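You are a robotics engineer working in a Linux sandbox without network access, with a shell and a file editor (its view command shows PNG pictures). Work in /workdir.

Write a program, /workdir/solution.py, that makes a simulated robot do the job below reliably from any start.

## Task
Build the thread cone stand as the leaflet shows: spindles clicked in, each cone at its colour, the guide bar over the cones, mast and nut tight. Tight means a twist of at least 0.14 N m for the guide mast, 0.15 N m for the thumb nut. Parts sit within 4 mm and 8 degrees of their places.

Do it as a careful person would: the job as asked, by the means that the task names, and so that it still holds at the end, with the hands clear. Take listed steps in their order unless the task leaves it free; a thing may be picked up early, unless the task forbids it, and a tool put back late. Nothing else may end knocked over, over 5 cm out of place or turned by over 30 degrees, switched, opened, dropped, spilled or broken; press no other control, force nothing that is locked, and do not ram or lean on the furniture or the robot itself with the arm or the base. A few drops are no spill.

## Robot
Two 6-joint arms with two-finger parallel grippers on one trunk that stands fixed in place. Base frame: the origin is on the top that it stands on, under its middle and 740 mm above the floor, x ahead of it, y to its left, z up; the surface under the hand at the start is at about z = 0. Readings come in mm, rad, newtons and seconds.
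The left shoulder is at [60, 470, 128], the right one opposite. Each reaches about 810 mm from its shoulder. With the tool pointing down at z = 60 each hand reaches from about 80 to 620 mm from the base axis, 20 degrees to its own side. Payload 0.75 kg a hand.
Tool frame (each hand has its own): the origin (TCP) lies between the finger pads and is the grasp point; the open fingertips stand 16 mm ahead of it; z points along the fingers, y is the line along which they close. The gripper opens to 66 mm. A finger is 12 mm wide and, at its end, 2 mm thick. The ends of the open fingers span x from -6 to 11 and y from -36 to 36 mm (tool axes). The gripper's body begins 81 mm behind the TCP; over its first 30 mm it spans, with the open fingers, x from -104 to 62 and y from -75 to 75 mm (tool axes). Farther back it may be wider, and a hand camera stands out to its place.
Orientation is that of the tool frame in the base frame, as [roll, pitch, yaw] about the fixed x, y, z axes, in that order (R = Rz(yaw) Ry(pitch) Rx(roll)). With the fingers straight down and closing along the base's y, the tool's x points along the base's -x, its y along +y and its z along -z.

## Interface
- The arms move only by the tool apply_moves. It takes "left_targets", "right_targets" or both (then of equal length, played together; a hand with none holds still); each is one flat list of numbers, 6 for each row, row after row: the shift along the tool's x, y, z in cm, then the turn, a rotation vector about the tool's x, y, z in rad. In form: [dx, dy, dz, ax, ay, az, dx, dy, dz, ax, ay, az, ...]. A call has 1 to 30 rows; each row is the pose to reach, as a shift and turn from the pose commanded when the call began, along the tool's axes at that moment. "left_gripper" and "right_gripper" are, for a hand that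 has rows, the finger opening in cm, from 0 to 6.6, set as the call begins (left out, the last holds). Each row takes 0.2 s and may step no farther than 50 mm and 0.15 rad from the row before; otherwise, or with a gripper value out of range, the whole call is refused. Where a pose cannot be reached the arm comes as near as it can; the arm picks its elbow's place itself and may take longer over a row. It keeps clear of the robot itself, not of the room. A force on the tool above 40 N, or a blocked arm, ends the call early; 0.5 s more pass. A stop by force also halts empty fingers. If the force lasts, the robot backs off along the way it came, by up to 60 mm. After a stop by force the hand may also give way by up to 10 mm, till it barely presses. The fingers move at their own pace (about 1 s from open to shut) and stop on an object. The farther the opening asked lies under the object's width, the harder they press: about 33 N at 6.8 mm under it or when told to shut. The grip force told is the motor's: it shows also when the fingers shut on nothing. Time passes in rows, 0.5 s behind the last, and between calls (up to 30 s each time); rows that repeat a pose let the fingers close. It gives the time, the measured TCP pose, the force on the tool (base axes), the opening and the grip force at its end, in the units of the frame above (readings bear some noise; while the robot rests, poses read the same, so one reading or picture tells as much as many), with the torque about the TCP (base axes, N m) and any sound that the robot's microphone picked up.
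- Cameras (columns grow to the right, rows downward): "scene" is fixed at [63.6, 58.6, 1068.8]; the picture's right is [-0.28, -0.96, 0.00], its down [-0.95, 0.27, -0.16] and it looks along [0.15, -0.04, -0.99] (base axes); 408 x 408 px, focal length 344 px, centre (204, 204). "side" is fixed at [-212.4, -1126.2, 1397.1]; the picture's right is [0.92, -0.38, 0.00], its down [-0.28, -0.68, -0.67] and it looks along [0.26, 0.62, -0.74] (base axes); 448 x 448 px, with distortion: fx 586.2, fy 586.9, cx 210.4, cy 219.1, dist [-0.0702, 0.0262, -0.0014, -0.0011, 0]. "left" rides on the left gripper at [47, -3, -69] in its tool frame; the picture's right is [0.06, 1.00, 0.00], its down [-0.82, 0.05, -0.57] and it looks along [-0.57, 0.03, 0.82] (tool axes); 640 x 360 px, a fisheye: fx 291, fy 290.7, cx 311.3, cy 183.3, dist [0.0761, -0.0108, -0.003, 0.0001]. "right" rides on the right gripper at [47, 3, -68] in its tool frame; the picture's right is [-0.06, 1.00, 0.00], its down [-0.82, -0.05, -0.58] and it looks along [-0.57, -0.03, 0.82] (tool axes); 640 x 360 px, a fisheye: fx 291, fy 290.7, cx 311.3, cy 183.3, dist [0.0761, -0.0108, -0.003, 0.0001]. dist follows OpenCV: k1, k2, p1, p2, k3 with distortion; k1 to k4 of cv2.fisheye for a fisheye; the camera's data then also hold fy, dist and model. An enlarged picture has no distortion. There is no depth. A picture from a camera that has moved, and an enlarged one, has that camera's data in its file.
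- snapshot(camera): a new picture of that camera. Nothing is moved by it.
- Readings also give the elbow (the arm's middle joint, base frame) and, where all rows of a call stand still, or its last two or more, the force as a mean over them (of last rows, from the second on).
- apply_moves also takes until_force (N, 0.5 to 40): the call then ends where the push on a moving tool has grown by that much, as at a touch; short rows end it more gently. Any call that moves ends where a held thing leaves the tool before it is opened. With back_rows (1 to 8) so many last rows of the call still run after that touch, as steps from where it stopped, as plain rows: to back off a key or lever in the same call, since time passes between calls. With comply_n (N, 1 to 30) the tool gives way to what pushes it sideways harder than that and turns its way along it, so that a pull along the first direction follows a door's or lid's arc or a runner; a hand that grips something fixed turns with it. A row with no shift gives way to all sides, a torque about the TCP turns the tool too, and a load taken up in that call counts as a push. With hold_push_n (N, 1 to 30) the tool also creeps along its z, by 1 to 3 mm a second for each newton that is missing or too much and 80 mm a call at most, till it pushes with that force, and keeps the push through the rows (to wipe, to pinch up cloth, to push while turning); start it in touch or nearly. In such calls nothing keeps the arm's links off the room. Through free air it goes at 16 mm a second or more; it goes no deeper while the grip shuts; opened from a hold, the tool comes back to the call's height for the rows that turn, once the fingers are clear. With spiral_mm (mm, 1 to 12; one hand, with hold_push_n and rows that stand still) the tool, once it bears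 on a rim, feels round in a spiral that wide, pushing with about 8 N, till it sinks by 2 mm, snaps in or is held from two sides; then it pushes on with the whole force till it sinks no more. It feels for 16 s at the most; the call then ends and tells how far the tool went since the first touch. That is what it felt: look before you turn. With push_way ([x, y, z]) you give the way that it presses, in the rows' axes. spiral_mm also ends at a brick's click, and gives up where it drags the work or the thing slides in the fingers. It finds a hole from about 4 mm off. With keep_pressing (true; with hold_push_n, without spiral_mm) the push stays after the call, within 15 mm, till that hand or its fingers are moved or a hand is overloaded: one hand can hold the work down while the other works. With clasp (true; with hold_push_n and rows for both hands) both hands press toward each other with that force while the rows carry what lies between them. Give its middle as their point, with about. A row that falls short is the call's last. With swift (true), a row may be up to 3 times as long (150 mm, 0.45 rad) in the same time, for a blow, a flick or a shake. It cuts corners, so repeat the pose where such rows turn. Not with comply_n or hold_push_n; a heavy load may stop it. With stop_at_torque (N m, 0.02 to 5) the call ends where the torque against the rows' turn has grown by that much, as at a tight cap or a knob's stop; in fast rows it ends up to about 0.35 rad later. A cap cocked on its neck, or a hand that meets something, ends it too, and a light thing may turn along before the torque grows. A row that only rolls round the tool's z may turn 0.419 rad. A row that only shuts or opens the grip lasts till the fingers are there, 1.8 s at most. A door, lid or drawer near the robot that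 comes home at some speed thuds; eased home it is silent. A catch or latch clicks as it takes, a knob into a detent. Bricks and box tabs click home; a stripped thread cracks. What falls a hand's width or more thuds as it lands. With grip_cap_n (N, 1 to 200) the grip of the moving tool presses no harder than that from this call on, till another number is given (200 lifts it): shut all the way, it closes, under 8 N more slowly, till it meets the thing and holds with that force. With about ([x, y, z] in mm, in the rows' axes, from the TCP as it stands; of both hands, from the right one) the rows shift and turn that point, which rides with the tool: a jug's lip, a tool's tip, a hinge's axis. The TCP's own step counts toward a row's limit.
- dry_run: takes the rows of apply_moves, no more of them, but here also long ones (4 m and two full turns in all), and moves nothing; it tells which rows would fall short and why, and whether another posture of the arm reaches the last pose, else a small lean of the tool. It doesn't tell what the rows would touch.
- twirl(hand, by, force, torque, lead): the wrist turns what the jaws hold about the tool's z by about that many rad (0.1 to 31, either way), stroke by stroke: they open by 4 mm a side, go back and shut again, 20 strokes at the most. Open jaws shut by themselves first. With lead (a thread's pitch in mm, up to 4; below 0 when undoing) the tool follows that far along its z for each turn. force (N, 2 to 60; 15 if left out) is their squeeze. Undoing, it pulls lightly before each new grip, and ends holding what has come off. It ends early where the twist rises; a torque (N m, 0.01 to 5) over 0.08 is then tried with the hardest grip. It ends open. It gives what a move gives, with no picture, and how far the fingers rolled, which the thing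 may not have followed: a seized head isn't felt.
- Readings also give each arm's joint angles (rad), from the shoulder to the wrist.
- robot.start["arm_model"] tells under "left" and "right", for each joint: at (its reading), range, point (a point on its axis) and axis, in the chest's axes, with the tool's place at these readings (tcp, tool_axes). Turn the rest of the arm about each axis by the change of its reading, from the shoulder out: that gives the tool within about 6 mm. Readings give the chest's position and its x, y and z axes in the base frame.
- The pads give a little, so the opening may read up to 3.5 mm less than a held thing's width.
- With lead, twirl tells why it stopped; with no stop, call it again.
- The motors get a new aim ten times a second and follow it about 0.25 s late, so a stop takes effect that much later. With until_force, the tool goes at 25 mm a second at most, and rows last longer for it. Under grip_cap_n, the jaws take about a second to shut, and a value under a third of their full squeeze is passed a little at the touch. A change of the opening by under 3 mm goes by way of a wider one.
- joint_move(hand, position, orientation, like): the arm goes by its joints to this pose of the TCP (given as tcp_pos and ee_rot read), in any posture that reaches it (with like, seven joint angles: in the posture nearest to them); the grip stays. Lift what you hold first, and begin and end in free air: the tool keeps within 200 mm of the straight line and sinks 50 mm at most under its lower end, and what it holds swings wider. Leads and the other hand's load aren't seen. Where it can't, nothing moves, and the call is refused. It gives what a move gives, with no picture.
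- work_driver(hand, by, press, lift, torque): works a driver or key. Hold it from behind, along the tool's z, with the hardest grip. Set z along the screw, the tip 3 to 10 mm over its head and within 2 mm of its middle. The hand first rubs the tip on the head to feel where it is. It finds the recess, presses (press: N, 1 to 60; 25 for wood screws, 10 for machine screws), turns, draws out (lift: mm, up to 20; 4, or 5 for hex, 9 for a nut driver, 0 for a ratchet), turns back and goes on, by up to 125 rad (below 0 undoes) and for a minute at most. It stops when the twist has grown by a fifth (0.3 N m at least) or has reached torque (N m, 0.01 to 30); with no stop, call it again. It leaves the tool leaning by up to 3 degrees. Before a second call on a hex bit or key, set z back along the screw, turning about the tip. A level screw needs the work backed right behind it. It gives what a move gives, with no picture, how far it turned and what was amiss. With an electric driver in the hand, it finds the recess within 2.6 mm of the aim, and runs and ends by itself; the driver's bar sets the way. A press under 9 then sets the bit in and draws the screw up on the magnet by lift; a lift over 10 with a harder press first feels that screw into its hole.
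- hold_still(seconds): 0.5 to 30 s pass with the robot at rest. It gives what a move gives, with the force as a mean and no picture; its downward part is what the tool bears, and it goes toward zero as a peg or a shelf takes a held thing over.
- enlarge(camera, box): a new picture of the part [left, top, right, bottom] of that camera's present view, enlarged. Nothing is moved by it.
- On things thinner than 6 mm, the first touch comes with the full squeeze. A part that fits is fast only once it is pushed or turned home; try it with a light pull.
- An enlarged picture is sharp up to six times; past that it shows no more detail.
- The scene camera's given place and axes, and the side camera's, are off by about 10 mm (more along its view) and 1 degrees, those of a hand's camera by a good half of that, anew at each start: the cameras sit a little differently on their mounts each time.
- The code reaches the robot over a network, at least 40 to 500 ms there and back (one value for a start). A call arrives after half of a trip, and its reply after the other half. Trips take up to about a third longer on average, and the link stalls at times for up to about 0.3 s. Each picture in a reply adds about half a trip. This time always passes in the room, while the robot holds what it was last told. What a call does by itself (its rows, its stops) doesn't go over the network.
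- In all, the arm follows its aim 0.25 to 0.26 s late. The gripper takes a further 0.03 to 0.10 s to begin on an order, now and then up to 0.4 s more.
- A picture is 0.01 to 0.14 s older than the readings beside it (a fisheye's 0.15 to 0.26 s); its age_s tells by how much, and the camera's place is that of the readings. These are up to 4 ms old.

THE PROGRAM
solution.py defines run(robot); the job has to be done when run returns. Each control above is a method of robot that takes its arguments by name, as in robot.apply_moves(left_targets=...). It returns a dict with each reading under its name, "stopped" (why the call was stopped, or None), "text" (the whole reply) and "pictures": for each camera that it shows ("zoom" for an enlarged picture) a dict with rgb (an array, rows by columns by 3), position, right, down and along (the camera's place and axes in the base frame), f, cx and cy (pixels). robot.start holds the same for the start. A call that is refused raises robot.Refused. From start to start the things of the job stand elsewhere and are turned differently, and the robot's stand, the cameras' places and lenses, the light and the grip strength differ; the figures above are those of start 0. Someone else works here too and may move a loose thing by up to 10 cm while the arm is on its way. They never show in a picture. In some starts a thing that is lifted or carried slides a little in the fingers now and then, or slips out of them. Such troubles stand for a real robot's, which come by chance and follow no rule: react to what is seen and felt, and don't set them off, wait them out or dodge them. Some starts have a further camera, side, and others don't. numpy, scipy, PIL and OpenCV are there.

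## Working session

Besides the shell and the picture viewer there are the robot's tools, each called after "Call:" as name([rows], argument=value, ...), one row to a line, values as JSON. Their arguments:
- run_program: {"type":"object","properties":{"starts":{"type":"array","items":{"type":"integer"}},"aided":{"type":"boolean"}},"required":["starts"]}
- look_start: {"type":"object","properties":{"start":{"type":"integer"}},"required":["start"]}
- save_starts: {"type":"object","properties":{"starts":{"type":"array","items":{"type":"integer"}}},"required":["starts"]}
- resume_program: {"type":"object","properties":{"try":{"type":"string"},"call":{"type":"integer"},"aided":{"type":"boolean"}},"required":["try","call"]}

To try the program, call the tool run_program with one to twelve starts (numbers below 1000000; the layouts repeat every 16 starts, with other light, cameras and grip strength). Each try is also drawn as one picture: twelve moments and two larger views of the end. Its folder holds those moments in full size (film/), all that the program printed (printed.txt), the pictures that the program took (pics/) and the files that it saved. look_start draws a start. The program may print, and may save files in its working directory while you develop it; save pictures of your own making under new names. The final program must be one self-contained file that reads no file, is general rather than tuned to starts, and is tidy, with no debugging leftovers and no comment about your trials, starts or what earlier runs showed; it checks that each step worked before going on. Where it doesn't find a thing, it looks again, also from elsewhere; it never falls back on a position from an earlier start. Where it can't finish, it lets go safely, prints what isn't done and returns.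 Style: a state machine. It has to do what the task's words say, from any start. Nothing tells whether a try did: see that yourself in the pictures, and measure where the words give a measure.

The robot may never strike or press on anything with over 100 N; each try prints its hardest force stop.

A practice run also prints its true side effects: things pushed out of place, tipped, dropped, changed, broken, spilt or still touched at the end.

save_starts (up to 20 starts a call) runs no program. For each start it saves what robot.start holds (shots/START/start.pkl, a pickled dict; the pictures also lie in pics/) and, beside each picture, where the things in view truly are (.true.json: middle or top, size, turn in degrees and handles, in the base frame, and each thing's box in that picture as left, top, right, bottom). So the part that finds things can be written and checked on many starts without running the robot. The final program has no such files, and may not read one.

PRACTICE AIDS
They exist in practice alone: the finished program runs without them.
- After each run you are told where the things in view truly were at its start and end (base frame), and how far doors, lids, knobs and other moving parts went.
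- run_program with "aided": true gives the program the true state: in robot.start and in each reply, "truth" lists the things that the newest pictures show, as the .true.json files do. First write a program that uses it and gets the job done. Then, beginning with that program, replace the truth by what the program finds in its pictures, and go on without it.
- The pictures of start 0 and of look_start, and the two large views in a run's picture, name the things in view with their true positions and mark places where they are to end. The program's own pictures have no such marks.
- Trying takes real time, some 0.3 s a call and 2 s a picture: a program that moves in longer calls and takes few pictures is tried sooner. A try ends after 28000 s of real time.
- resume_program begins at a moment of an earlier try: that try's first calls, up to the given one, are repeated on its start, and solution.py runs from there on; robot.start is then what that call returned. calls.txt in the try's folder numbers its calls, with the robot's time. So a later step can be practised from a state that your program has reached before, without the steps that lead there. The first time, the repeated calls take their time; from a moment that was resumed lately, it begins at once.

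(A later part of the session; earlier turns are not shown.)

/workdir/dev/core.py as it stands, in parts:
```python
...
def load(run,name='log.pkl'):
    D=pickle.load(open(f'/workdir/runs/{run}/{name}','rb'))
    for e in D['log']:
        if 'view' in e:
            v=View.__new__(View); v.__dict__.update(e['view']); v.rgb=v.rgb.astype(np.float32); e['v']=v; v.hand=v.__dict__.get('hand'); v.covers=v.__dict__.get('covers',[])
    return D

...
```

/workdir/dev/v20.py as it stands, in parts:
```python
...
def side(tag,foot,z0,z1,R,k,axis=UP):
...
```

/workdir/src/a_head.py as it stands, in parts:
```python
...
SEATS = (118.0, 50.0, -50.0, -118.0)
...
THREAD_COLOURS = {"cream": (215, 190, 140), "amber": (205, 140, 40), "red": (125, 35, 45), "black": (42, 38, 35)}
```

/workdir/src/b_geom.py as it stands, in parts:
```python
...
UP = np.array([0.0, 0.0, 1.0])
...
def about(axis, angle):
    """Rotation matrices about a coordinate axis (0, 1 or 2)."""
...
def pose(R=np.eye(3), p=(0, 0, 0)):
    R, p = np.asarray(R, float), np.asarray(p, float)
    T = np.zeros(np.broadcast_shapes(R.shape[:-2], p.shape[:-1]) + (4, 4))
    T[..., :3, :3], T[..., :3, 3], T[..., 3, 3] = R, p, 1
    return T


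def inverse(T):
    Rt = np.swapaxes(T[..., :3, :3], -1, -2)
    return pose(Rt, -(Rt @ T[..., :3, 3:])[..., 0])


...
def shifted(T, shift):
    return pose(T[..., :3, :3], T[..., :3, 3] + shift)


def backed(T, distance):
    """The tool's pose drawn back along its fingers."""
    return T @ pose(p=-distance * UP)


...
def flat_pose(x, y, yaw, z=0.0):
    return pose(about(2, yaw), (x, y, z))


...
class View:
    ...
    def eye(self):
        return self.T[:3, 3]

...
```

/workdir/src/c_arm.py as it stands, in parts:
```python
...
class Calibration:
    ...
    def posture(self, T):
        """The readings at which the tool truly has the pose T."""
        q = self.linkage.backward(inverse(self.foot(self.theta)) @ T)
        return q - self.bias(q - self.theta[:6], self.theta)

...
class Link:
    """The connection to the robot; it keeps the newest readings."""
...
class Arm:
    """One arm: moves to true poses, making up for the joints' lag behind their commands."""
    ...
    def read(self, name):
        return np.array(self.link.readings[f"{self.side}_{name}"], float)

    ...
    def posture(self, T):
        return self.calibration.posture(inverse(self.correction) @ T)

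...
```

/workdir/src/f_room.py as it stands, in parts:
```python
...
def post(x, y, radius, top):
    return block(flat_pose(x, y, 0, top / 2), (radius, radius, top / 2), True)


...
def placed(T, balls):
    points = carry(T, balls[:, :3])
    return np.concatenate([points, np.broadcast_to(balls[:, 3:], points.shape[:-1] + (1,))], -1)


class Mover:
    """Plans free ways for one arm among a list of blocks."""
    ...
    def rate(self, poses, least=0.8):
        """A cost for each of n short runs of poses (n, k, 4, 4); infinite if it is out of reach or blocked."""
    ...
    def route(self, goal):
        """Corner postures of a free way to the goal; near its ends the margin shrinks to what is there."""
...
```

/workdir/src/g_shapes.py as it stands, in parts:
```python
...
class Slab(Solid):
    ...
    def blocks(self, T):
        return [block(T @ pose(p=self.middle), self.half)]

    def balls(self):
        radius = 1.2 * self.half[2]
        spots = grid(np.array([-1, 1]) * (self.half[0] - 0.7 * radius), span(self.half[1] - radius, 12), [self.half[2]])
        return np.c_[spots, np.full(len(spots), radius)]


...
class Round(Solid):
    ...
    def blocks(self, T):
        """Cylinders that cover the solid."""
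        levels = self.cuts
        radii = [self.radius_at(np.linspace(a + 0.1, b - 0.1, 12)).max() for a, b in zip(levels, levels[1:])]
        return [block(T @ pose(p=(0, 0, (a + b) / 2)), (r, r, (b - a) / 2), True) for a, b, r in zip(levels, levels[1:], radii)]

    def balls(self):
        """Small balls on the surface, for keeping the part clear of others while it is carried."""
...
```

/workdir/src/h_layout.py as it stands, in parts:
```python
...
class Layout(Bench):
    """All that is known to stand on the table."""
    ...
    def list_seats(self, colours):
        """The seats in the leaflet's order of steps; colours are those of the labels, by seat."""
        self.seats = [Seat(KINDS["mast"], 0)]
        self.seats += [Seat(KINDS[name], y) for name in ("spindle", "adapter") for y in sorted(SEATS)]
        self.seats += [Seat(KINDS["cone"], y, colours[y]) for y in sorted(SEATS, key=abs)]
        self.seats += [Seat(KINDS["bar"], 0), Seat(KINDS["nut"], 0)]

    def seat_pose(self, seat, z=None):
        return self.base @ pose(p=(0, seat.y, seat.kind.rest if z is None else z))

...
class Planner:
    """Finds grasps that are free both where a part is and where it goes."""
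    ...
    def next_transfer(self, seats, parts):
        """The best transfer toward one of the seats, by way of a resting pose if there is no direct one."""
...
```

```bash
cd /workdir && cat dev/core.py dev/sh.py dev/xl.py dev/x10.py; ls runs shots shots/0 shots/0/pics
```

```text
import glob,pickle,sys
for _f in sorted(glob.glob('/workdir/src/*.py')): exec(compile(open(_f).read(),_f,'exec'))
np.set_printoptions(linewidth=200,precision=2,suppress=True)
def bgr(v): return np.ascontiguousarray(np.clip(v.rgb if hasattr(v,'rgb') else v,0,255).astype(np.uint8)[:,:,::-1])
def montage(ims,n,name='/workdir/tmp/a.png',size=None):
    if size: ims=[cv2.resize(i,size,interpolation=cv2.INTER_AREA if i.shape[1]>size[0] else cv2.INTER_CUBIC) for i in ims]
    H=max(i.shape[0] for i in ims);W=max(i.shape[1] for i in ims)
    ims=[cv2.copyMakeBorder(i,0,H-i.shape[0],0,W-i.shape[1],cv2.BORDER_CONSTANT) for i in ims]
    ims+=[np.zeros_like(ims[0])]*(-len(ims)%n)
    cv2.imwrite(name,np.vstack([np.hstack(ims[i:i+n]) for i in range(0,len(ims),n)]))
def dots(im,uv,col=(0,0,255),r=1):
    for u in np.reshape(uv,(-1,2)):
        if np.abs(u).max()<5000: cv2.circle(im,(int(round(u[0]*4)),int(round(u[1]*4))),r*4,col,-1,cv2.LINE_AA,2)
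def load(run,name='log.pkl'):
    D=pickle.load(open(f'/workdir/runs/{run}/{name}','rb'))
    for e in D['log']:
        if 'view' in e:
            v=View.__new__(View); v.__dict__.update(e['view']); v.rgb=v.rgb.astype(np.float32); e['v']=v; v.hand=v.__dict__.get('hand'); v.covers=v.__dict__.get('covers',[])
    return D

def overlay(v,shape,T,gain=1.2):
    im=cv2.convertScaleAbs(bgr(v),alpha=gain); s=Sighting(shape,T,v)
    if len(s.points)==0: return im
    uv=v.project(carry(T,s.points)); px,cl=s.measure(T,.4)
    for u,a,c,p in zip(uv,s.along,cl,px):
        ok=c>.3 and length(u-p)<max(1,.2*s.scale)
        cv2.line(im,tuple(((u-3*a)*16).astype(int)),tuple(((u+3*a)*16).astype(int)),(0,255,0) if ok else (0,0,255),1,cv2.LINE_AA,4)
    return im
from core import *
# sh.py run regex [n] [size]
import re
D=load(sys.argv[1]); L=[e for e in D['log'] if re.search(sys.argv[2],e['tag'])]; ims=[]
n=int(sys.argv[3]) if len(sys.argv)>3 else 4; s=int(sys.argv[4]) if len(sys.argv)>4 else 400
for e in L:
    im=cv2.convertScaleAbs(bgr(e['v']),alpha=1.2); im=cv2.resize(im,(s,s*im.shape[0]//im.shape[1]),interpolation=cv2.INTER_AREA); cv2.putText(im,e['tag'],(5,18),0,.6,(0,255,255),2); ims.append(im)
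montage(ims,n)

import pickle
LOG=[]
def ori(yaw=0,lean=0,ldir=0):
    a=np.radians(ldir); ax=np.array([-np.sin(a),np.cos(a),0])
    return turn(ax*np.radians(lean))@about(2,np.radians(yaw))@DOWN
def keep(tag,v,arm=None,**k):
    d=dict(v.__dict__); d['rgb']=v.rgb.astype(np.uint8); d['cache']={}
    LOG.append(dict(tag=tag,view=d,side=arm and arm.side,q=arm and arm.q,width=arm and arm.width,tool=arm and arm.tool,**k))
def dump(name='log.pkl',**k): pickle.dump(dict(log=LOG,**k),open(name,'wb'))
def jgo(arm,T,grip=None):
    q=arm.posture(T); n=int(np.abs(q-arm.q).max()/0.09)+1
    if arm.linkage.slack(q)<0: print('unreachable',T[:3,3].round(),q.round(2)); return False
    arm.follow(arm.q+(q-arm.q)*(np.arange(1,n+1)/n)[:,None],grip); return True
def xlook(arm,bench,box=None,tag='',learn=True):
    cal=arm.calibration; v=arm.link.picture(arm.side,box)
    q=arm.linkage.backward(v.told@inverse(cal.told_mount)) if box is None else None
    if box is not None:
        v.T=arm.last.T@inverse(arm.last.told)@v.told; v.hand=arm.last.hand; keep(tag,v,arm); return v
    v.T=pred=cal.camera(q); doubt=cal.doubt(q)
    if not cal.sightings:
        s,T=bench.search_base(v,bench.base,60,span(.12,.02)); v.T=bench.base@inverse(T)@v.T; print('search',round(s,2),difference(T,bench.base).round(2))
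    if np.sqrt(np.diag(doubt))[:3].max()>1.5:
        if bench.fit_marks(v,np.r_[[15.]*3,[.07]*3]): doubt=np.diag(np.r_[[5.]*3,[.03]*3]**2)
    if not learn: doubt=doubt+np.diag(np.r_[[2.]*3,[.01]*3]**2)
    I,base,n1,n2=bench.fit_edges(v,doubt)
    if learn and n1+n2>40: cal.learn(q,v.T,I)
    v.hand=(v.T@inverse(cal.mount()),arm.width); v.q=q; arm.last=v; keep(tag,v,arm,n=(n1,n2),pred=pred,qc=q,I=I); return v
def xsetup(robot):
    robot=Counter(robot); link=Link(robot); arms={h:Arm(link,h) for h in ('left','right')}
    s=np.array([t['centre'] for t in robot.start['truth'] if t['name']=='steel spindle']); bx=s[:,0].mean()+60; by=s[:,1].min()-217
    bench=Bench(); bench.base=flat_pose(bx,by,0); bench.mat=flat_pose(bx+34.8,by-.1,0)
    return link,arms,bench
def home(arm):
    sg=1 if arm.side=='left' else -1
    T=arm.tool.copy(); T[2,3]=max(T[2,3],250); jgo(arm,T)
    jgo(arm,pose(ori(sg*50),(190,sg*625,270)))
def xcal(arm,bench,short=False):
    sg=1 if arm.side=='left' else -1; bx,by=bench.base[:2,3]
    V=[(-50,60,260,0,0,0),(-40,40,170,-sg*70,15,sg*110),(-30,30,160,-sg*20,42,sg*120),(-40,50,160,sg*60,20,sg*90),(-30,60,170,-sg*30,35,180),(-10,40,170,-sg*120,35,sg*60)]
    shots=[]
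    for i,(x,y,z,yaw,lean,ld) in enumerate(V):
        T=pose(ori(yaw,lean,ld),(bx+x,by+sg*y,z))
        while arm.linkage.slack(arm.posture(T))<0.05: T=shifted(T,(-8,sg*15,0))
        w=(66,30)[i%2]; jgo(arm,T,w); shots.append((xlook(arm,bench,tag=f'cal{i}'),w)); e=LOG[-1]
    fit_mount(arm.calibration,shots); print(arm.side,'pred',length(difference(e['view']['T'],e['pred'])[:3]).round(1),e['n'])
    T=arm.tool.copy(); T[2,3]=240; jgo(arm,T,66)
def truth_blocks(robot,bench,things):
    B=[block(flat_pose(300,0,0,-50),(2000,2000,50)),block(shifted(bench.mat,4.5*UP),(150,400,4.5)),block(shifted(bench.base,17*UP),(50,155,8)),post(0,0,35,1200)]
    bx,by=bench.base[:2,3]
    B+=[block(flat_pose(bx+260,by,0,150),(70,260,150)),post(bx+156,by+508,100,64),block(flat_pose(bx-60,by+285,0,20),(15,95,20))]
    for t in things:
        c=t['centre']
        if t['name']=='cone stand base' or t['name']=='red top': continue
        if 'bar' in t['name']: B.append(block(flat_pose(c[0],c[1],0,14),(20,132,14)))
        else: B.append(post(c[0],c[1],(t['size'][0] if t['tilt']<45 else t['size'][2])/2,t['foot_top_z'][1]))
    return B
def xview(arm,bench,blocks,P,dist,elev,size,tag,v0=150,az=None):
    # look at P from this distance and elevation
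    M=arm.calibration.mount(); arm.lens.T=M; ray=arm.lens.rays(np.array([311.,v0])); Pt=M[:3,3]+ray*dist
    ang=np.degrees(np.arctan2(-ray[0],ray[2])); lean=np.radians(90-elev-ang)
    C=np.array([pose(R,np.array(P)-R@Pt) for a in (np.arange(24)*np.pi/12 if az is None else az) for R in [about(2,a)@DOWN@about(1,-lean)]])
    m=Mover(arm,blocks,66); q,room=m.rate(C,.1); cost=-np.minimum(room,25)+3*np.abs(q-arm.q).max(1)+5*np.abs(q[:,3])
    i=cost.argmin()
    if room[i]<12: print('no view',tag,room.max()); return
    m.go(q[i]); v=xlook(arm,bench,tag=tag); uv=v.project(np.array(P,float)); h=max(size*v.scale(np.array(P))/2,30)
    return xlook(arm,bench,[uv[0]-h,max(uv[1]-h,0),uv[0]+h,min(uv[1]+h,360)],tag=tag+'z')

np.set_printoptions(linewidth=200,precision=1,suppress=True)
def say(tag,arm,hold=None,ref=None,text=False):
    r=arm.link.readings; T=arm.tool if hold is None else arm.tool@hold; p=T[:3,3]-(0 if ref is None else np.array(ref))
    print(f"{tag} t={r['time_s']:.0f} p={p} ax={np.degrees(T[:2,2])} F={arm.force} Mz={arm.read('ft_torque')[2]:.2f} w={arm.width} g={arm.read('finger_force')}",(r['stopped'] or '')[:70],{k:v for k,v in r.items() if not k.startswith(('left','right','chest','stopped')) and k not in('time_s','text','pictures','stopped','truth')} or '')
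    if text: print('   TEXT',' | '.join(l for l in r['text'].split('\n') if not l.startswith(('left','right','chest','time_s')))[:500])
def grasps(P,lean,azs=None):
    return np.array([pose(about(2,a)@DOWN@about(1,-np.radians(lean)),P) for a in (np.arange(36)*np.pi/18 if azs is None else azs)])
def best(arm,blocks,C,opening,load=None,up=40,extra=0):
    m=Mover(arm,blocks,opening,load); q,room=m.rate(np.stack([C,shifted(C,up*UP)],1)); cost=-np.minimum(room,12)+2*np.abs(q[:,0,5])+4*np.abs(q[:,0,3])+extra
    i=cost.argmin(); print('  best room',room[i].round(1),'q',q[i,0].round(2)); return m,C[i]
def xpick(arm,bench,blocks,foot,h,lean,opening,tag,force=200,lift=40,up=45,azs=None):
    m,G=best(arm,blocks,grasps(np.array(foot)+h*UP,lean,azs),opening,up=up)
    m.go(arm.posture(shifted(G,up*UP)),opening); xlook(arm,bench,tag=tag+'_over'); arm.glide(shifted(G,6*UP),8); xlook(arm,bench,tag=tag+'_near'); arm.glide(G,3); arm.settle(G,1.2,2)
    print('  miss',(inverse(G)@arm.tool)[:3,3]); arm.fingers(0,force,8); xlook(arm,bench,tag=tag+'_shut'); xlook(arm,bench,[200,0,420,220],tag=tag+'_shutz')
    hold=inverse(arm.tool)@pose(p=foot); say('shut',arm)
    a=hold[:3,2].copy(); a[1]=0; p=carry(hold,[0,0,h]); p[1]=0; hold=axis_pose(p-unit(a)*h,a)
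    arm.glide(shifted(arm.tool,lift*UP),6,free=False); xlook(arm,bench,tag=tag+'_up'); xlook(arm,bench,[200,0,420,220],tag=tag+'_upz'); say('lifted',arm)
    return hold
def places(hold,foot,azs=None):
    return np.array([flat_pose(*foot[:2],a,foot[2])@inverse(hold) for a in (np.arange(36)*np.pi/18 if azs is None else azs)])
def rod(hold,r,n): return placed(hold,np.array([(0,0,z,r) for z in np.arange(r,n,r*1.5)]))
def push(arm,force,rows=5,spiral=None,**k):
    way=inverse(arm.tool)[:3,:3]@-UP
    if spiral: k['spiral_mm']=spiral
    r=arm.link.call('apply_moves',**{arm.side+'_targets':[0.]*6*rows},hold_push_n=force,push_way=way.tolist(),**k); arm.forget_command(); return r
def touch(arm,d,force=4,step=1.5):
    try: arm.follow(arm.line(shifted(arm.tool,-d*UP),step),free=False,until_force=force)
    except Trouble as e: pass
def tru(robot,name,cam='scene'):
    return [(t['centre'],t.get('tilt'),t['yaw']) for t in robot.snapshot(camera=cam)['truth'] if name in t['name']]

class Counter:
    def __init__(s,robot,n=0): s.__dict__.update(_r=robot,n=n,start=robot.start,Refused=robot.Refused)
    def __getattr__(s,name):
        f=getattr(s._r,name)
        def g(**k):
            s.n+=1; return f(**k)
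        return g
def checkpoint(name,link,state):
    G=globals(); named={id(v):k for k,v in G.items() if (isinstance(v,type) and v.__module__==View.__module__) or (k.isupper() and type(v).__module__==View.__module__)}
    class P(pickle.Pickler):
        def persistent_id(s,o):
            if o is link.robot: return '@robot'
            if isinstance(o,dict) and 'edges' in o and isinstance(o['edges'],np.ndarray): return '@cache'
            return named.get(id(o))
    with open(f'ck_{name}.pkl','wb') as f: pickle.dump(link.robot.n,f); P(f).dump(state)
    print('checkpoint',name,link.robot.n)
def restore(path,robot):
    with open(path,'rb') as f:
        c=Counter(robot,pickle.load(f))
        class U(pickle.Unpickler):
            def persistent_load(s,k): return c if k=='@robot' else {} if k=='@cache' else globals()[k]
        return U(f).load()
def xzoom(arm,bench,shape,T,tag,z0=0,z1=None,pad=6):
    z1=shape.height if z1 is None else z1; r=shape.radius+pad
    uv=arm.last.project(carry(T,grid([-r,r],[-r,r],[z0,z1]))); lo=np.clip(uv.min(0),0,[600,320]); hi=np.clip(uv.max(0),40,[640,360])
    return xlook(arm,bench,[*lo,*hi],tag=tag)
def xhold(arm,bench,shape,hold,tag,z1=None,wide=1):
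    v=xlook(arm,bench,tag=tag,learn=False); tool=v.hand[0]; T=tool@hold; z=xzoom(arm,bench,shape,T,tag+'z',0,z1); R=tool[:3,:3]
    L=freedom(T,carry(tool,[0,0,6]),(R*[1*wide,.5,1.5*wide]).T,(R*[.01,.02*wide,0]).T[:2])
    T2,s,L2=fit_shape(shape,T,L,[z]); LOG[-1].update(T=T2,shape=[k for k,o in globals().items() if o is shape][0]); h2=inverse(tool)@T2
    print('  hold',tag,'score %.2f'%s,'moved',h2[:3,3]-hold[:3,3],np.degrees(h2[:3,2]-hold[:3,2]),'sd',np.round(length(L2[:3]),2).tolist()); return h2
def xalign(arm,bench,hold,target,tol=.45,tries=10,ztol=1.2):
    E=[]
    for i in range(tries):
        v=xlook(arm,bench,tag='al',learn=False); LOG.pop(); T=v.hand[0]@hold; e=np.r_[np.array(target)-T[:3,3],np.cross(T[:3,2],UP)]; E.append(f'{e[:3]}{np.degrees(length(e[3:])):.1f}')
        if length(e[:2])<tol and abs(e[2])<ztol and length(e[3:])<.03: break
        if abs(e[2])<.6*ztol: e[2]=0
        arm.trim(v.q,T[:3,3],e,UP)
    print('  align',*E)
def sink(arm,d,force=4,step=1.2):
    q=arm.q; J=arm.linkage.jacobian(q); dq=np.array([0,-d/J[2,1],0,0,0,0]); n=int(d/step)+1
    c=arm.command.copy(); c[1]=max(c[1],q[1]+arm.lag(q)[1,1]-.003)
    return arm.send([c+dq*(i+1)/n for i in range(n)],until_force=force)
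def spin(arm,to,step=.13,**k):
    c=arm.command.copy(); n=int(abs(to-c[5])/step)+1; rows=np.tile(c,(n,1)); rows[:,5]=np.linspace(c[5],to,n+1)[1:]
    ok=arm.send(rows,**k)
    if not ok: arm.command[:5]=c[:5]
    return ok
def xfind(arm,bench,shape,T,tag,sd=(2,2,.5),rot=.01,z0=0):
    v=xlook(arm,bench,tag=tag); v.T=arm.calibration.camera(v.q); z=xzoom(arm,bench,shape,T,tag+'z',z0)
    if z0: 
        old=z.hidden; z.hidden=lambda P: old(P)|(P[:,2]<T[2,3]+z0)
    T2,s,L=fit_shape(shape,T,freedom(T,T[:3,3],np.diag(sd),np.eye(3)[:2]*rot),[z]); LOG[-1].update(T=T2,shape=[k for k,o in globals().items() if o is shape][0])
    print('  find',tag,'%.2f'%s,T2[:3,3]-T[:3,3],np.degrees(T2[:2,2])); return T2
GP=np.array([1.5,0,6])
def grips(h,lean,n=36,gp=GP): return grasps(h*UP,lean,np.arange(n)*2*np.pi/n)@pose(p=-gp)
def xpick2(arm,bench,blocks,shape,T,h,lean,opening,tag,force=200,lift=40,up=45,gp=GP,C=None,**k):
    C=grips(h,lean,gp=gp) if C is None else C
    m,G=best(arm,blocks,T@C,opening,up=up); g=inverse(T)@G
    m.go(arm.posture(shifted(G,up*UP)),opening); T=xfind(arm,bench,shape,T,tag+'_over',**k); G=T@g
    arm.glide(shifted(G,4*UP),6); xalign(arm,bench,pose(DOWN)@np.eye(4) if 0 else inverse(G)@pose(p=G[:3,3]),G[:3,3],.8,4,1.0)
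    before=arm.last.hand[0]; arm.fingers(0,force,6); say('shut',arm); hold=inverse(before)@T
    a=hold[:3,2].copy(); a[1]=0; p=carry(hold,[0,0,h]); p[1]=0; hold=pose(axis_pose(p,a)[:3,:3]@inverse(axis_pose(p,hold[:3,2]))[:3,:3]@hold[:3,:3],p-unit(a)*h)
    arm.glide(shifted(arm.tool,lift*UP),4,free=False); say('lifted',arm)
    return xhold(arm,bench,shape,hold,tag+'_up')
def run(robot):
    link,arms,bench=xsetup(robot); a=arms['left']; a.renew_command(); home(arms['right']); R=[]; K=[]; dice=np.random.default_rng(0)
    try:
      for q in ([-1.3,.35,1.3,.6,.9,-1.3],[-.9,.0,1.6,0,1.55,0],[-.5,-.5,2.3,-.3,1.1,1.]):
        q=np.array(q); a.follow(a.q+(q-a.q)*np.linspace(0,1,21)[1:,None]); T0=a.tool; pt=np.array([15.,0,40]); print(T0[:3,3])
        a.steer(pt,np.zeros(3)); c0=a.command.copy()
        for j in range(6):
            for sg in (1,-1):
                c=c0.copy(); c[j]+=sg*[.004,.008,.005,.006,.006,.006][j]; a.send([c],rest=5); K.append((a.command.copy(),a.q,a.read('wrist_force'),a.read('ft_torque')))
        if len(K)==12: print([k for k in link.readings if k.startswith('left') or 'mean' in k], link.readings['text'][-200:])
        for trial in range(8):
            T=nudged(T0,np.r_[dice.normal(size=3)*15,0,0,0]); goal=carry(T,pt)
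            a.glide(shifted(T,25*UP)); a.glide(shifted(T,5*UP),5); E=[]
            for i in range(22):
                e=goal-carry(a.tool,pt); E.append(e); h=-e[2]
                if h<-1.5: break
                off=length(e[:2]); want=h-1.6 if off<.5+.3*max(h,0) else max(h,1.5) if h<4 else 4
                a.steer(pt,np.r_[e[:2],want-h])
            E=np.array(E); R.append(E); print(len(E),'arr',E[0],' '.join(f'{length(e[:2]):.1f}/{-e[2]:.1f}' for e in E[1:]))
    finally: pickle.dump((R,K),open('sys.pkl','wb'))
runs:
002_start8
003_start1
004_start8
005_start8
006_start10
006_start4
006_start8
007_start26
007_start8
008_start8
009_start4
009_start8
010_start5
011_start4
012_start4
013_start4
014_start4
015_start4
016_start4
017_start4
018_start4
019_start4
020_start4

shots:
0
1
10
11
12
13
14
15
2
3
4
5
6
7
8
9

shots/0:
pics
start.pkl

shots/0/pics:
000_left.json
000_left.png
000_left.true.json
000_right.json
000_right.png
000_right.true.json
000_scene.json
000_scene.png
000_scene.true.json
000_side.json
000_side.png
000_side.true.json
```

```bash
cd /workdir && python - <<'E'
import json
t=json.load(open('shots/1/pics/000_scene.true.json'))
print(type(t))
for x in (t if isinstance(t,list) else t['things']): print(x)
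E
python - <<'E'
import cv2,numpy as np
ims=[cv2.imread(f'/workdir/shots/{i}/pics/000_scene.png') for i in range(16)]
cv2.imwrite('/workdir/tmp/a.png',np.vstack([np.hstack(ims[i:i+4]) for i in range(0,16,4)]))
E
```

```text
<class 'dict'>
{'name': 'cone adapter', 'centre': [329.0, 151.0, 26.0], 'size': [34.0, 34.0, 34.0], 'yaw': -122.0, 'tilt': 0, 'foot_top_z': [9.0, 43.0], 'box': [198, 109, 209, 121]}
{'name': 'cone adapter', 'centre': [94.0, 267.0, 17.0], 'size': [34.0, 34.0, 34.0], 'yaw': -29.0, 'tilt': 0, 'foot_top_z': [0.0, 34.0], 'box': [118, 144, 130, 156]}
{'name': 'cone adapter', 'centre': [142.0, 177.0, 22.0], 'size': [34.0, 34.0, 34.0], 'yaw': 160.0, 'tilt': 22, 'foot_top_z': [-2.0, 46.0], 'box': [151, 150, 163, 161]}
{'name': 'cone adapter', 'centre': [145.0, 99.0, 23.0], 'size': [34.0, 34.0, 34.0], 'yaw': 43.0, 'tilt': 29, 'foot_top_z': [-3.0, 50.0], 'box': [171, 165, 184, 177]}
{'name': 'overlocker cone', 'centre': [189.0, -406.0, 50.0], 'size': [47.0, 47.0, 82.0], 'yaw': -180.0, 'tilt': 0, 'foot_top_z': [9.0, 91.0]}
{'name': 'overlocker cone', 'centre': [318.0, -405.0, 50.0], 'size': [47.0, 47.0, 82.0], 'yaw': -89.0, 'tilt': 0, 'foot_top_z': [9.0, 91.0], 'box': [340, 230, 363, 246]}
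{'name': 'overlocker cone', 'centre': [87.0, -243.0, 20.0], 'size': [47.0, 47.0, 82.0], 'yaw': -90.0, 'tilt': 96, 'foot_top_z': [-17.0, 56.0], 'box': [243, 248, 267, 276]}
{'name': 'overlocker cone', 'centre': [300.0, -265.0, 50.0], 'size': [47.0, 47.0, 82.0], 'yaw': -90.0, 'tilt': 0, 'foot_top_z': [9.0, 91.0], 'box': [304, 203, 319, 216]}
{'name': 'thread guide bar', 'centre': [405.0, -50.0, 24.0], 'size': [264.0, 20.0, 9.0], 'yaw': -90.0, 'tilt': 0, 'foot_top_z': [19.0, 28.0], 'box': [285, 144, 309, 169]}
{'name': 'steel spindle', 'centre': [210.0, 312.0, 53.0], 'size': [6.0, 6.0, 80.0], 'yaw': -90.0, 'tilt': 0, 'foot_top_z': [13.0, 93.0]}
{'name': 'steel spindle', 'centre': [210.0, 267.0, 53.0], 'size': [6.0, 6.0, 80.0], 'yaw': -90.0, 'tilt': 0, 'foot_top_z': [13.0, 93.0]}
{'name': 'steel spindle', 'centre': [210.0, 222.0, 53.0], 'size': [6.0, 6.0, 80.0], 'yaw': -90.0, 'tilt': 0, 'foot_top_z': [13.0, 93.0]}
{'name': 'steel spindle', 'centre': [210.0, 177.0, 53.0], 'size': [6.0, 6.0, 80.0], 'yaw': -90.0, 'tilt': 0, 'foot_top_z': [13.0, 93.0]}
{'name': 'guide mast', 'centre': [390.0, 150.0, 93.0], 'size': [25.0, 25.0, 167.0], 'yaw': -90.0, 'tilt': 0, 'foot_top_z': [9.0, 176.0], 'box': [213, 75, 223, 105]}
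{'name': 'thumb nut', 'centre': [396.0, -215.0, 17.0], 'size': [28.0, 28.0, 16.0], 'yaw': 175.0, 'tilt': 0, 'foot_top_z': [9.0, 25.0], 'box': [308, 171, 318, 181]}
{'name': 'cone stand base', 'centre': [270.0, -40.0, 23.0], 'size': [310.0, 100.0, 27.0], 'yaw': -90.0, 'tilt': 0, 'foot_top_z': [9.0, 36.0], 'box': [189, 124, 281, 217]}
```

View /workdir/tmp/a.png

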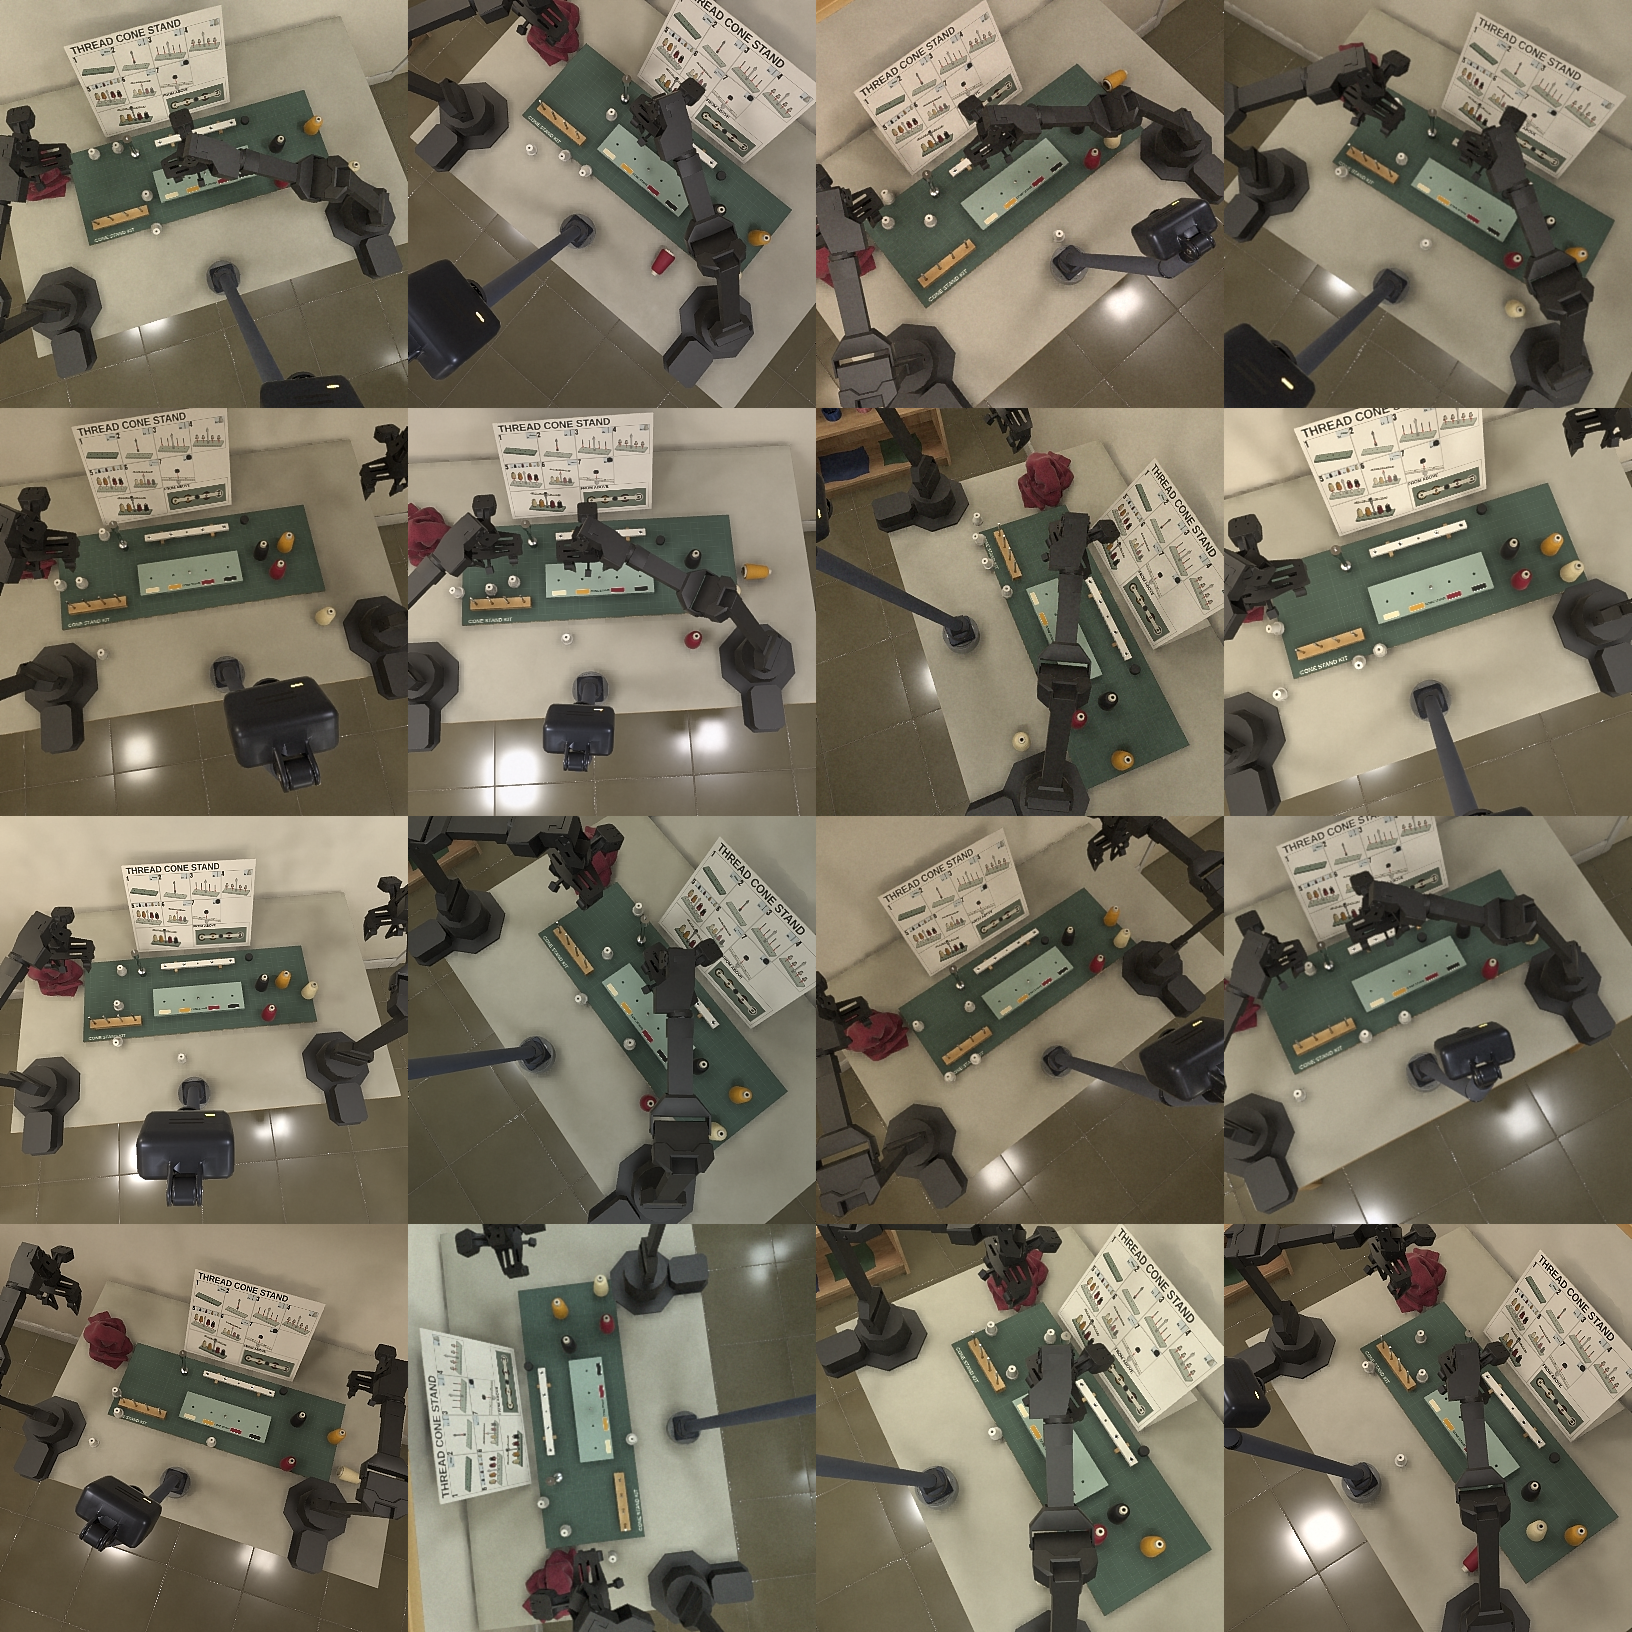

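```bash
cd /workdir && cat > dev/tl.py <<'E'

NAMES={'guide mast':'mast','steel spindle':'spindle','cone adapter':'adapter','overlocker cone':'cone','thread guide bar':'bar','thumb nut':'nut'}
def truth_layout(layout,things,az=None):
    s=np.array([t['centre'] for t in things if t['name']=='steel spindle']); bx=s[:,0].mean()+60; by=s[:,1].min()-217
    layout.base=flat_pose(bx,by,0); layout.mat=flat_pose(bx+34.8,by-.1,0); layout.rack=flat_pose(bx-60,by+284.5,0,9); layout.rests=flat_pose(bx+135,by-10,0,10)
    layout.clutter=[post(bx+156,by+508,100,64)]
    free=list(layout.parts)
    for t in things:
        if t['name'] not in NAMES: continue
        p=[p for p in free if p.kind.name==NAMES[t['name']]][0]; free.remove(p); c=np.array(t['centre'],float); tilt=np.radians(t['tilt'])
        a=np.pi if p.kind.name=='adapter' and c[0]<bx-90 else np.pi/2 if p.kind.name=='adapter' else (az or 0)
        R=about(2,a)@about(1,tilt) if tilt else np.eye(3)
        p.T=pose(R,c-R@p.shape.middle)
    layout.list_seats(dict(zip(SEATS,THREAD_COLOURS)))
    return free
E
cat > dev/p1.py <<'E'
from core import *
import time
exec(open('/workdir/dev/tl.py').read())
import json
class Fake:
    Refused=Exception
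    def __init__(s,n): s.start=pickle.load(open(f'/workdir/shots/{n}/start.pkl','rb'))
def setq(a,q):
    a.newest=(a.link.readings,np.array(q,float))
for n in map(int,sys.argv[1:]):
    r=Fake(n); link=Link(r); hands=[Arm(link,s) for s in ('left','right')]
    L=Layout([h.linkage.shoulder for h in hands]); miss=truth_layout(L,json.load(open(f'/workdir/shots/{n}/pics/000_scene.true.json')),az=n)
    P=Planner(L,hands); t0=time.time(); out=[]
    for h,sg in zip(hands,(1,-1)): setq(h,[sg*.86,-.5,1.92,0,1.74,0])
    for it in range(40):
        todo=[s for s in L.seats if not s.done]
        if not todo: break
        seats=[s for s in todo if s.kind is todo[0].kind]; parts=[p for p in L.parts if p.kind is todo[0].kind and not p.seat and p.T is not None]
        try: t=P.next_transfer(seats,parts)
        except Trouble as e: out.append(f'!!{e}'); todo[0].done=True; continue
        h=t.hand; G=t.part.T@t.grip; note=''
        try:
            q=h.posture(backed(G,45)); way=Mover(h,L.blocks(),t.grasp.opening).route(q); note+=str(len(way))
        except Trouble as e: note+='!'
        goal=L.seat_pose(t.seat,t.part.kind.entry+22) if t.seat else shifted(t.goal,25*UP)
        lift=70 if t.part.kind.name=='spindle' else 30
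        setq(h,h.posture(shifted(G,lift*UP))); hold=inverse(t.grip)
        m=Mover(h,L.blocks(t.part),t.grasp.width,placed(hold,t.part.shape.balls()))
        tools=goal@t.part.shape.turns@t.grip
        drop=t.part.kind.entry+22-t.part.kind.rest if t.seat else 25
        cost=Mover(h,L.blocks(t.part),t.grasp.opening).rate(np.stack([tools,shifted(tools,-drop*UP),backed(shifted(tools,-drop*UP),45)],1)); k=cost.argmin()
        try: way=m.route(h.posture(tools[k])); note+=str(len(way))
        except Trouble as e: note+='!'
        setq(h,h.posture(backed(shifted(tools[k],-drop*UP),45)))
        out.append(f"{h.side[0].upper()}{t.part.kind.name[:2]}{'%+d'%t.seat.y if t.seat else '~'}({t.grasp.height:.0f},{np.degrees(t.grasp.lean):.0f}|{cost[k]:.0f}|{note})")
        if t.seat: t.seat.done=True; t.part.seat=t.seat; t.part.T=L.seat_pose(t.seat)
        else: t.part.T=t.goal
    print(n,L.base[:2,3],'%.0fs'%(time.time()-t0),len(miss),*out)
E
cd dev && (python p1.py 0 1 2 3 4 5 6 7 > ../tmp/p1a.txt 2>&1 & python p1.py 8 9 10 11 12 13 14 15 > ../tmp/p1b.txt 2>&1; wait); cat ../tmp/p1a.txt ../tmp/p1b.txt
```

```text
Traceback (most recent call last):
  File "/workdir/dev/p1.py", line 12, in <module>
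    L=Layout([h.linkage.shoulder for h in hands]); miss=truth_layout(L,json.load(open(f'/workdir/shots/{n}/pics/000_scene.true.json')),az=n)
                                                        ~~~~~~~~~~~~^^^^^^^^^^^^^^^^^^^^^^^^^^^^^^^^^^^^^^^^^^^^^^^^^^^^^^^^^^^^^^^^^^^^^^^^
  File "<string>", line 4, in truth_layout
TypeError: string indices must be integers, not 'str'
Traceback (most recent call last):
  File "/workdir/dev/p1.py", line 12, in <module>
    L=Layout([h.linkage.shoulder for h in hands]); miss=truth_layout(L,json.load(open(f'/workdir/shots/{n}/pics/000_scene.true.json')),az=n)
                                                        ~~~~~~~~~~~~^^^^^^^^^^^^^^^^^^^^^^^^^^^^^^^^^^^^^^^^^^^^^^^^^^^^^^^^^^^^^^^^^^^^^^^^
  File "<string>", line 4, in truth_layout
TypeError: string indices must be integers, not 'str'
```

```bash
cd /workdir/dev && sed -i "s/000_scene.true.json')),az=n)/000_scene.true.json'))['things'],az=n)/" p1.py && export OMP_NUM_THREADS=1 OPENBLAS_NUM_THREADS=1 && (python p1.py 0 1 2 3 4 5 6 7 > ../tmp/p1a.txt 2>&1 & python p1.py 8 9 10 11 12 13 14 15 > ../tmp/p1b.txt 2>&1; wait); cat ../tmp/p1a.txt ../tmp/p1b.txt
```

```text
0 [320. -40.] 29s 0 Lma+0(140,30|2|33) Rsp-118(54,45|4|34) Lsp+50(54,30|4|23) Lsp+118(54,20|2|33) Lsp-50(54,60|9|34) Rad-118(23,-45|6|44) Lad+50(23,-30|6|23) Lad+118(23,15|4|33) Lad-50(23,60|21|33) Rco-50(56,15|3|33) Rco-118(56,15|2|43) Rco+50(56,45|16|44) Rco+118(56,30|15|33) Rba+0(12,-25|7|43) Rnu+0(12,0|18|33)
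1 [270. -40.] 31s 0 Lma+0(140,30|2|33) Rsp-118(54,45|5|34) Lsp+50(54,30|4|23) Lsp+118(54,20|2|33) Lsp-50(54,45|19|23) Rad-118(23,30|6|44) Lad+50(23,-30|6|24) Lad+118(23,15|4|33) Rad-50(23,45|8|44) Rco+50(56,0|18|4!) Rco-118(56,15|2|43) Rco+118(56,15|14|43) Rco-50(56,-45|9|44) Rba+0(12,-12|8|33) Rnu+0(12,0|12|33)
2 [270. -40.] 39s 0 Lma+0(140,30|2|33) Rsp-118(54,45|5|34) Lsp+50(54,30|4|23) Lsp+118(54,20|2|33) Lsp-50(54,45|19|23) Rad-118(23,30|6|43) Lad+50(23,-30|6|!3) Lad+118(23,15|4|33) Lad~(23,15|4|33) Rad-50(23,30|11|44) Rco-50(56,15|3|33) Rco-118(56,15|2|43) Rco+118(56,15|14|23) Rco~(40,60|7|43) Rco+50(56,0|17|4!) Rba+0(12,-12|8|43) Rnu+0(12,0|12|33)
3 [320. -40.] 30s 0 Lma+0(140,30|2|33) Rsp-118(54,45|5|34) Lsp+50(54,30|4|23) Lsp+118(54,20|2|33) Lsp-50(54,60|9|34) Rad-118(23,15|4|43) Lad+50(23,-30|6|!4) Lad+118(23,15|4|33) Lad-50(23,60|21|34) Rco-50(56,15|3|33) Rco-118(56,15|2|43) Rco+50(56,45|16|44) Rco+118(56,30|15|33) Rba+0(12,-25|7|43) Rnu+0(12,0|18|!!)
4 [320.  60.] 33s 0 Lma+0(140,15|2|33) Lsp-118(54,30|6|33) Lsp-50(54,30|9|33) Lsp+50(54,30|5|42) Lsp+118(54,20|2|32) Lad-118(23,15|12|33) Lad-50(23,-45|10|44) Lad+50(23,-30|6|43) Lad+118(23,15|4|33) Rco-50(56,15|5|33) Rco-118(56,15|2|33) Rco+118(56,60|27|34) Rco~(56,15|2|43) Lco+50(56,30|7|44) Lba+0(12,-12|7|33) Rnu~(12,0|12|35) Lnu+0(12,0|13|33)
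5 [320. -40.] 29s 0 Lma+0(140,30|2|33) Rsp-118(54,45|4|34) Lsp+50(54,30|4|23) Lsp+118(54,20|2|33) Lsp-50(54,60|9|34) Rad-118(23,15|4|43) Lad+50(23,-30|6|!4) Lad+118(23,15|4|33) Lad-50(23,60|21|33) Rco-50(56,15|3|32) Rco-118(56,15|2|43) Rco+118(56,-45|8|33) Rco+50(56,60|23|44) Rba+0(12,-25|7|43) Rnu+0(12,0|18|34)
6 [270. -90.] 26s 0 Lma+0(140,30|5|33) Rsp-118(54,30|4|34) Rsp-50(54,45|5|44) Lsp+50(54,30|3|23) Lsp+118(54,20|2|32) Rad-118(23,15|4|43) Lad+50(23,-30|6|34) Lad+118(23,15|4|33) Lad~(23,15|5|22) Rad-50(23,30|11|34) Rco+50(56,15|9|44) Rco-50(56,15|3|33) Rco+118(56,15|4|33) Rco-118(56,15|2|43) Rba+0(12,0|6|33) Rnu+0(12,0|4|33)
7 [270. -90.] 29s 0 Lma+0(140,30|5|33) Rsp-118(54,30|4|34) Rsp-50(54,45|5|44) Lsp+50(54,30|3|23) Lsp+118(54,20|2|32) Rad-118(23,15|4|44) Lad+50(23,-30|6|23) Lad+118(23,15|4|33) Lad~(23,30|6|33) Rad-50(23,30|11|34) Rco+50(56,15|9|44) Rco-50(56,15|3|33) Rco+118(56,15|4|33) Rco-118(56,15|2|43) Rba+0(12,0|6|33) Rnu+0(12,0|4|33)
8 [320. -40.] 29s 0 Lma+0(140,30|2|33) Rsp-118(54,45|4|34) Lsp+50(54,30|4|23) Lsp+118(54,20|2|33) Lsp-50(54,60|9|34) Rad-118(23,15|4|43) Lad+50(23,-30|6|!4) Lad+118(23,15|4|33) Lad-50(23,60|21|34) Rco-50(56,15|3|33) Rco-118(56,15|2|33) Rco+50(56,45|16|34) Rco+118(56,30|15|43) Rba+0(12,-25|7|43) Rnu+0(12,0|18|33)
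9 [320. -90.] 28s 0 Lma+0(140,30|10|33) Rsp-118(54,30|4|34) Rsp-50(54,45|5|44) Lsp+50(54,30|3|23) Lsp+118(54,20|2|32) Rad-118(23,15|5|33) Rad-50(23,30|10|44) Lad+50(23,-30|5|34) Lad+118(23,15|4|33) Rco-50(56,15|3|33) Rco+50(56,15|13|43) Rco+118(56,15|8|33) Rco-118(56,15|2|43) Rba+0(12,-12|7|33) Rnu+0(12,0|8|!!)
10 [270. -90.] 32s 0 Lma+0(140,30|5|33) Rsp-118(54,30|4|34) Rsp-50(54,45|5|44) Lsp+50(54,30|3|23) Lsp+118(54,20|2|32) Rad-118(23,30|7|44) Lad+50(23,-30|6|34) Lad+118(23,15|4|33) Rad-50(23,45|8|44) Rco+50(56,15|9|44) Rco-50(56,15|3|33) Rco+118(56,15|4|33) Rco-118(56,15|2|43) Rba+0(12,0|6|33) Rnu+0(12,0|4|33)
11 [270. -90.] 32s 0 Lma+0(140,30|5|33) Rsp-118(54,30|4|34) Rsp-50(54,45|5|44) Lsp+50(54,30|3|23) Lsp+118(54,20|2|32) Rad-118(23,15|4|43) Rad-50(23,30|11|44) Lad+50(23,-30|6|23) Lad+118(23,15|4|33) Rco+50(56,15|9|44) Rco-50(56,15|3|33) Rco+118(56,15|4|33) Rco-118(56,15|2|43) Rba+0(12,0|6|33) Rnu+0(12,0|4|33)
12 [270. -90.] 33s 0 Lma+0(140,30|5|33) Rsp-118(54,30|4|34) Rsp-50(54,45|5|44) Lsp+50(54,30|3|23) Lsp+118(54,20|2|32) Rad-118(23,15|4|43) Lad+50(23,-30|6|33) Lad+118(23,15|4|33) Lad~(23,15|5|34) Rad-50(23,-30|7|44) Rco+50(56,15|9|44) Rco-50(56,15|3|33) Rco-118(56,15|2|43) Rco+118(40,45|13|44) Rba+0(12,0|6|43) Rnu+0(12,0|4|33)
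13 [270. -90.] 34s 0 Lma+0(140,30|5|33) Rsp-118(54,30|4|34) Rsp-50(54,45|5|44) Lsp+50(54,30|3|23) Lsp+118(54,20|2|32) Rad-118(23,15|4|43) Lad+50(23,-30|6|33) Lad+118(23,15|4|33) Lad~(23,15|5|33) Rad-50(23,30|11|34) Rco+50(56,15|9|44) Rco-50(56,15|3|33) Rco+118(56,15|4|33) Rco-118(56,15|2|43) Rba+0(12,0|6|33) Rnu+0(12,0|4|33)
14 [320. -40.] 26s 0 Lma+0(140,30|2|33) Rsp-118(54,45|4|34) Lsp+50(54,30|4|23) Lsp+118(54,20|2|33) Lsp-50(54,60|9|34) Rad-118(23,0|4|43) Lad+50(23,-30|6|!3) Lad+118(23,15|4|33) Rad-50(23,45|9|44) Rco-50(56,15|3|43) Rco-118(56,15|2|43) Rco+50(56,45|16|44) Rco+118(40,60|20|44) Rba+0(12,-25|7|43) Rnu+0(12,0|18|33)
15 [320. -40.] 19s 0 Lma+0(140,30|2|33) Rsp-118(54,45|4|34) Lsp+50(54,30|4|23) Lsp+118(54,20|2|33) Lsp-50(54,60|9|34) Rad-118(23,15|4|43) Lad+50(23,-30|6|!3) Lad+118(23,15|4|33) Lad-50(23,60|21|34) Rco+50(56,45|16|44) Rco-118(56,15|2|43) Rco+118(56,30|15|34) Rco-50(56,-45|7|34) Rba+0(12,-25|7|33) Rnu+0(12,0|18|33)
```

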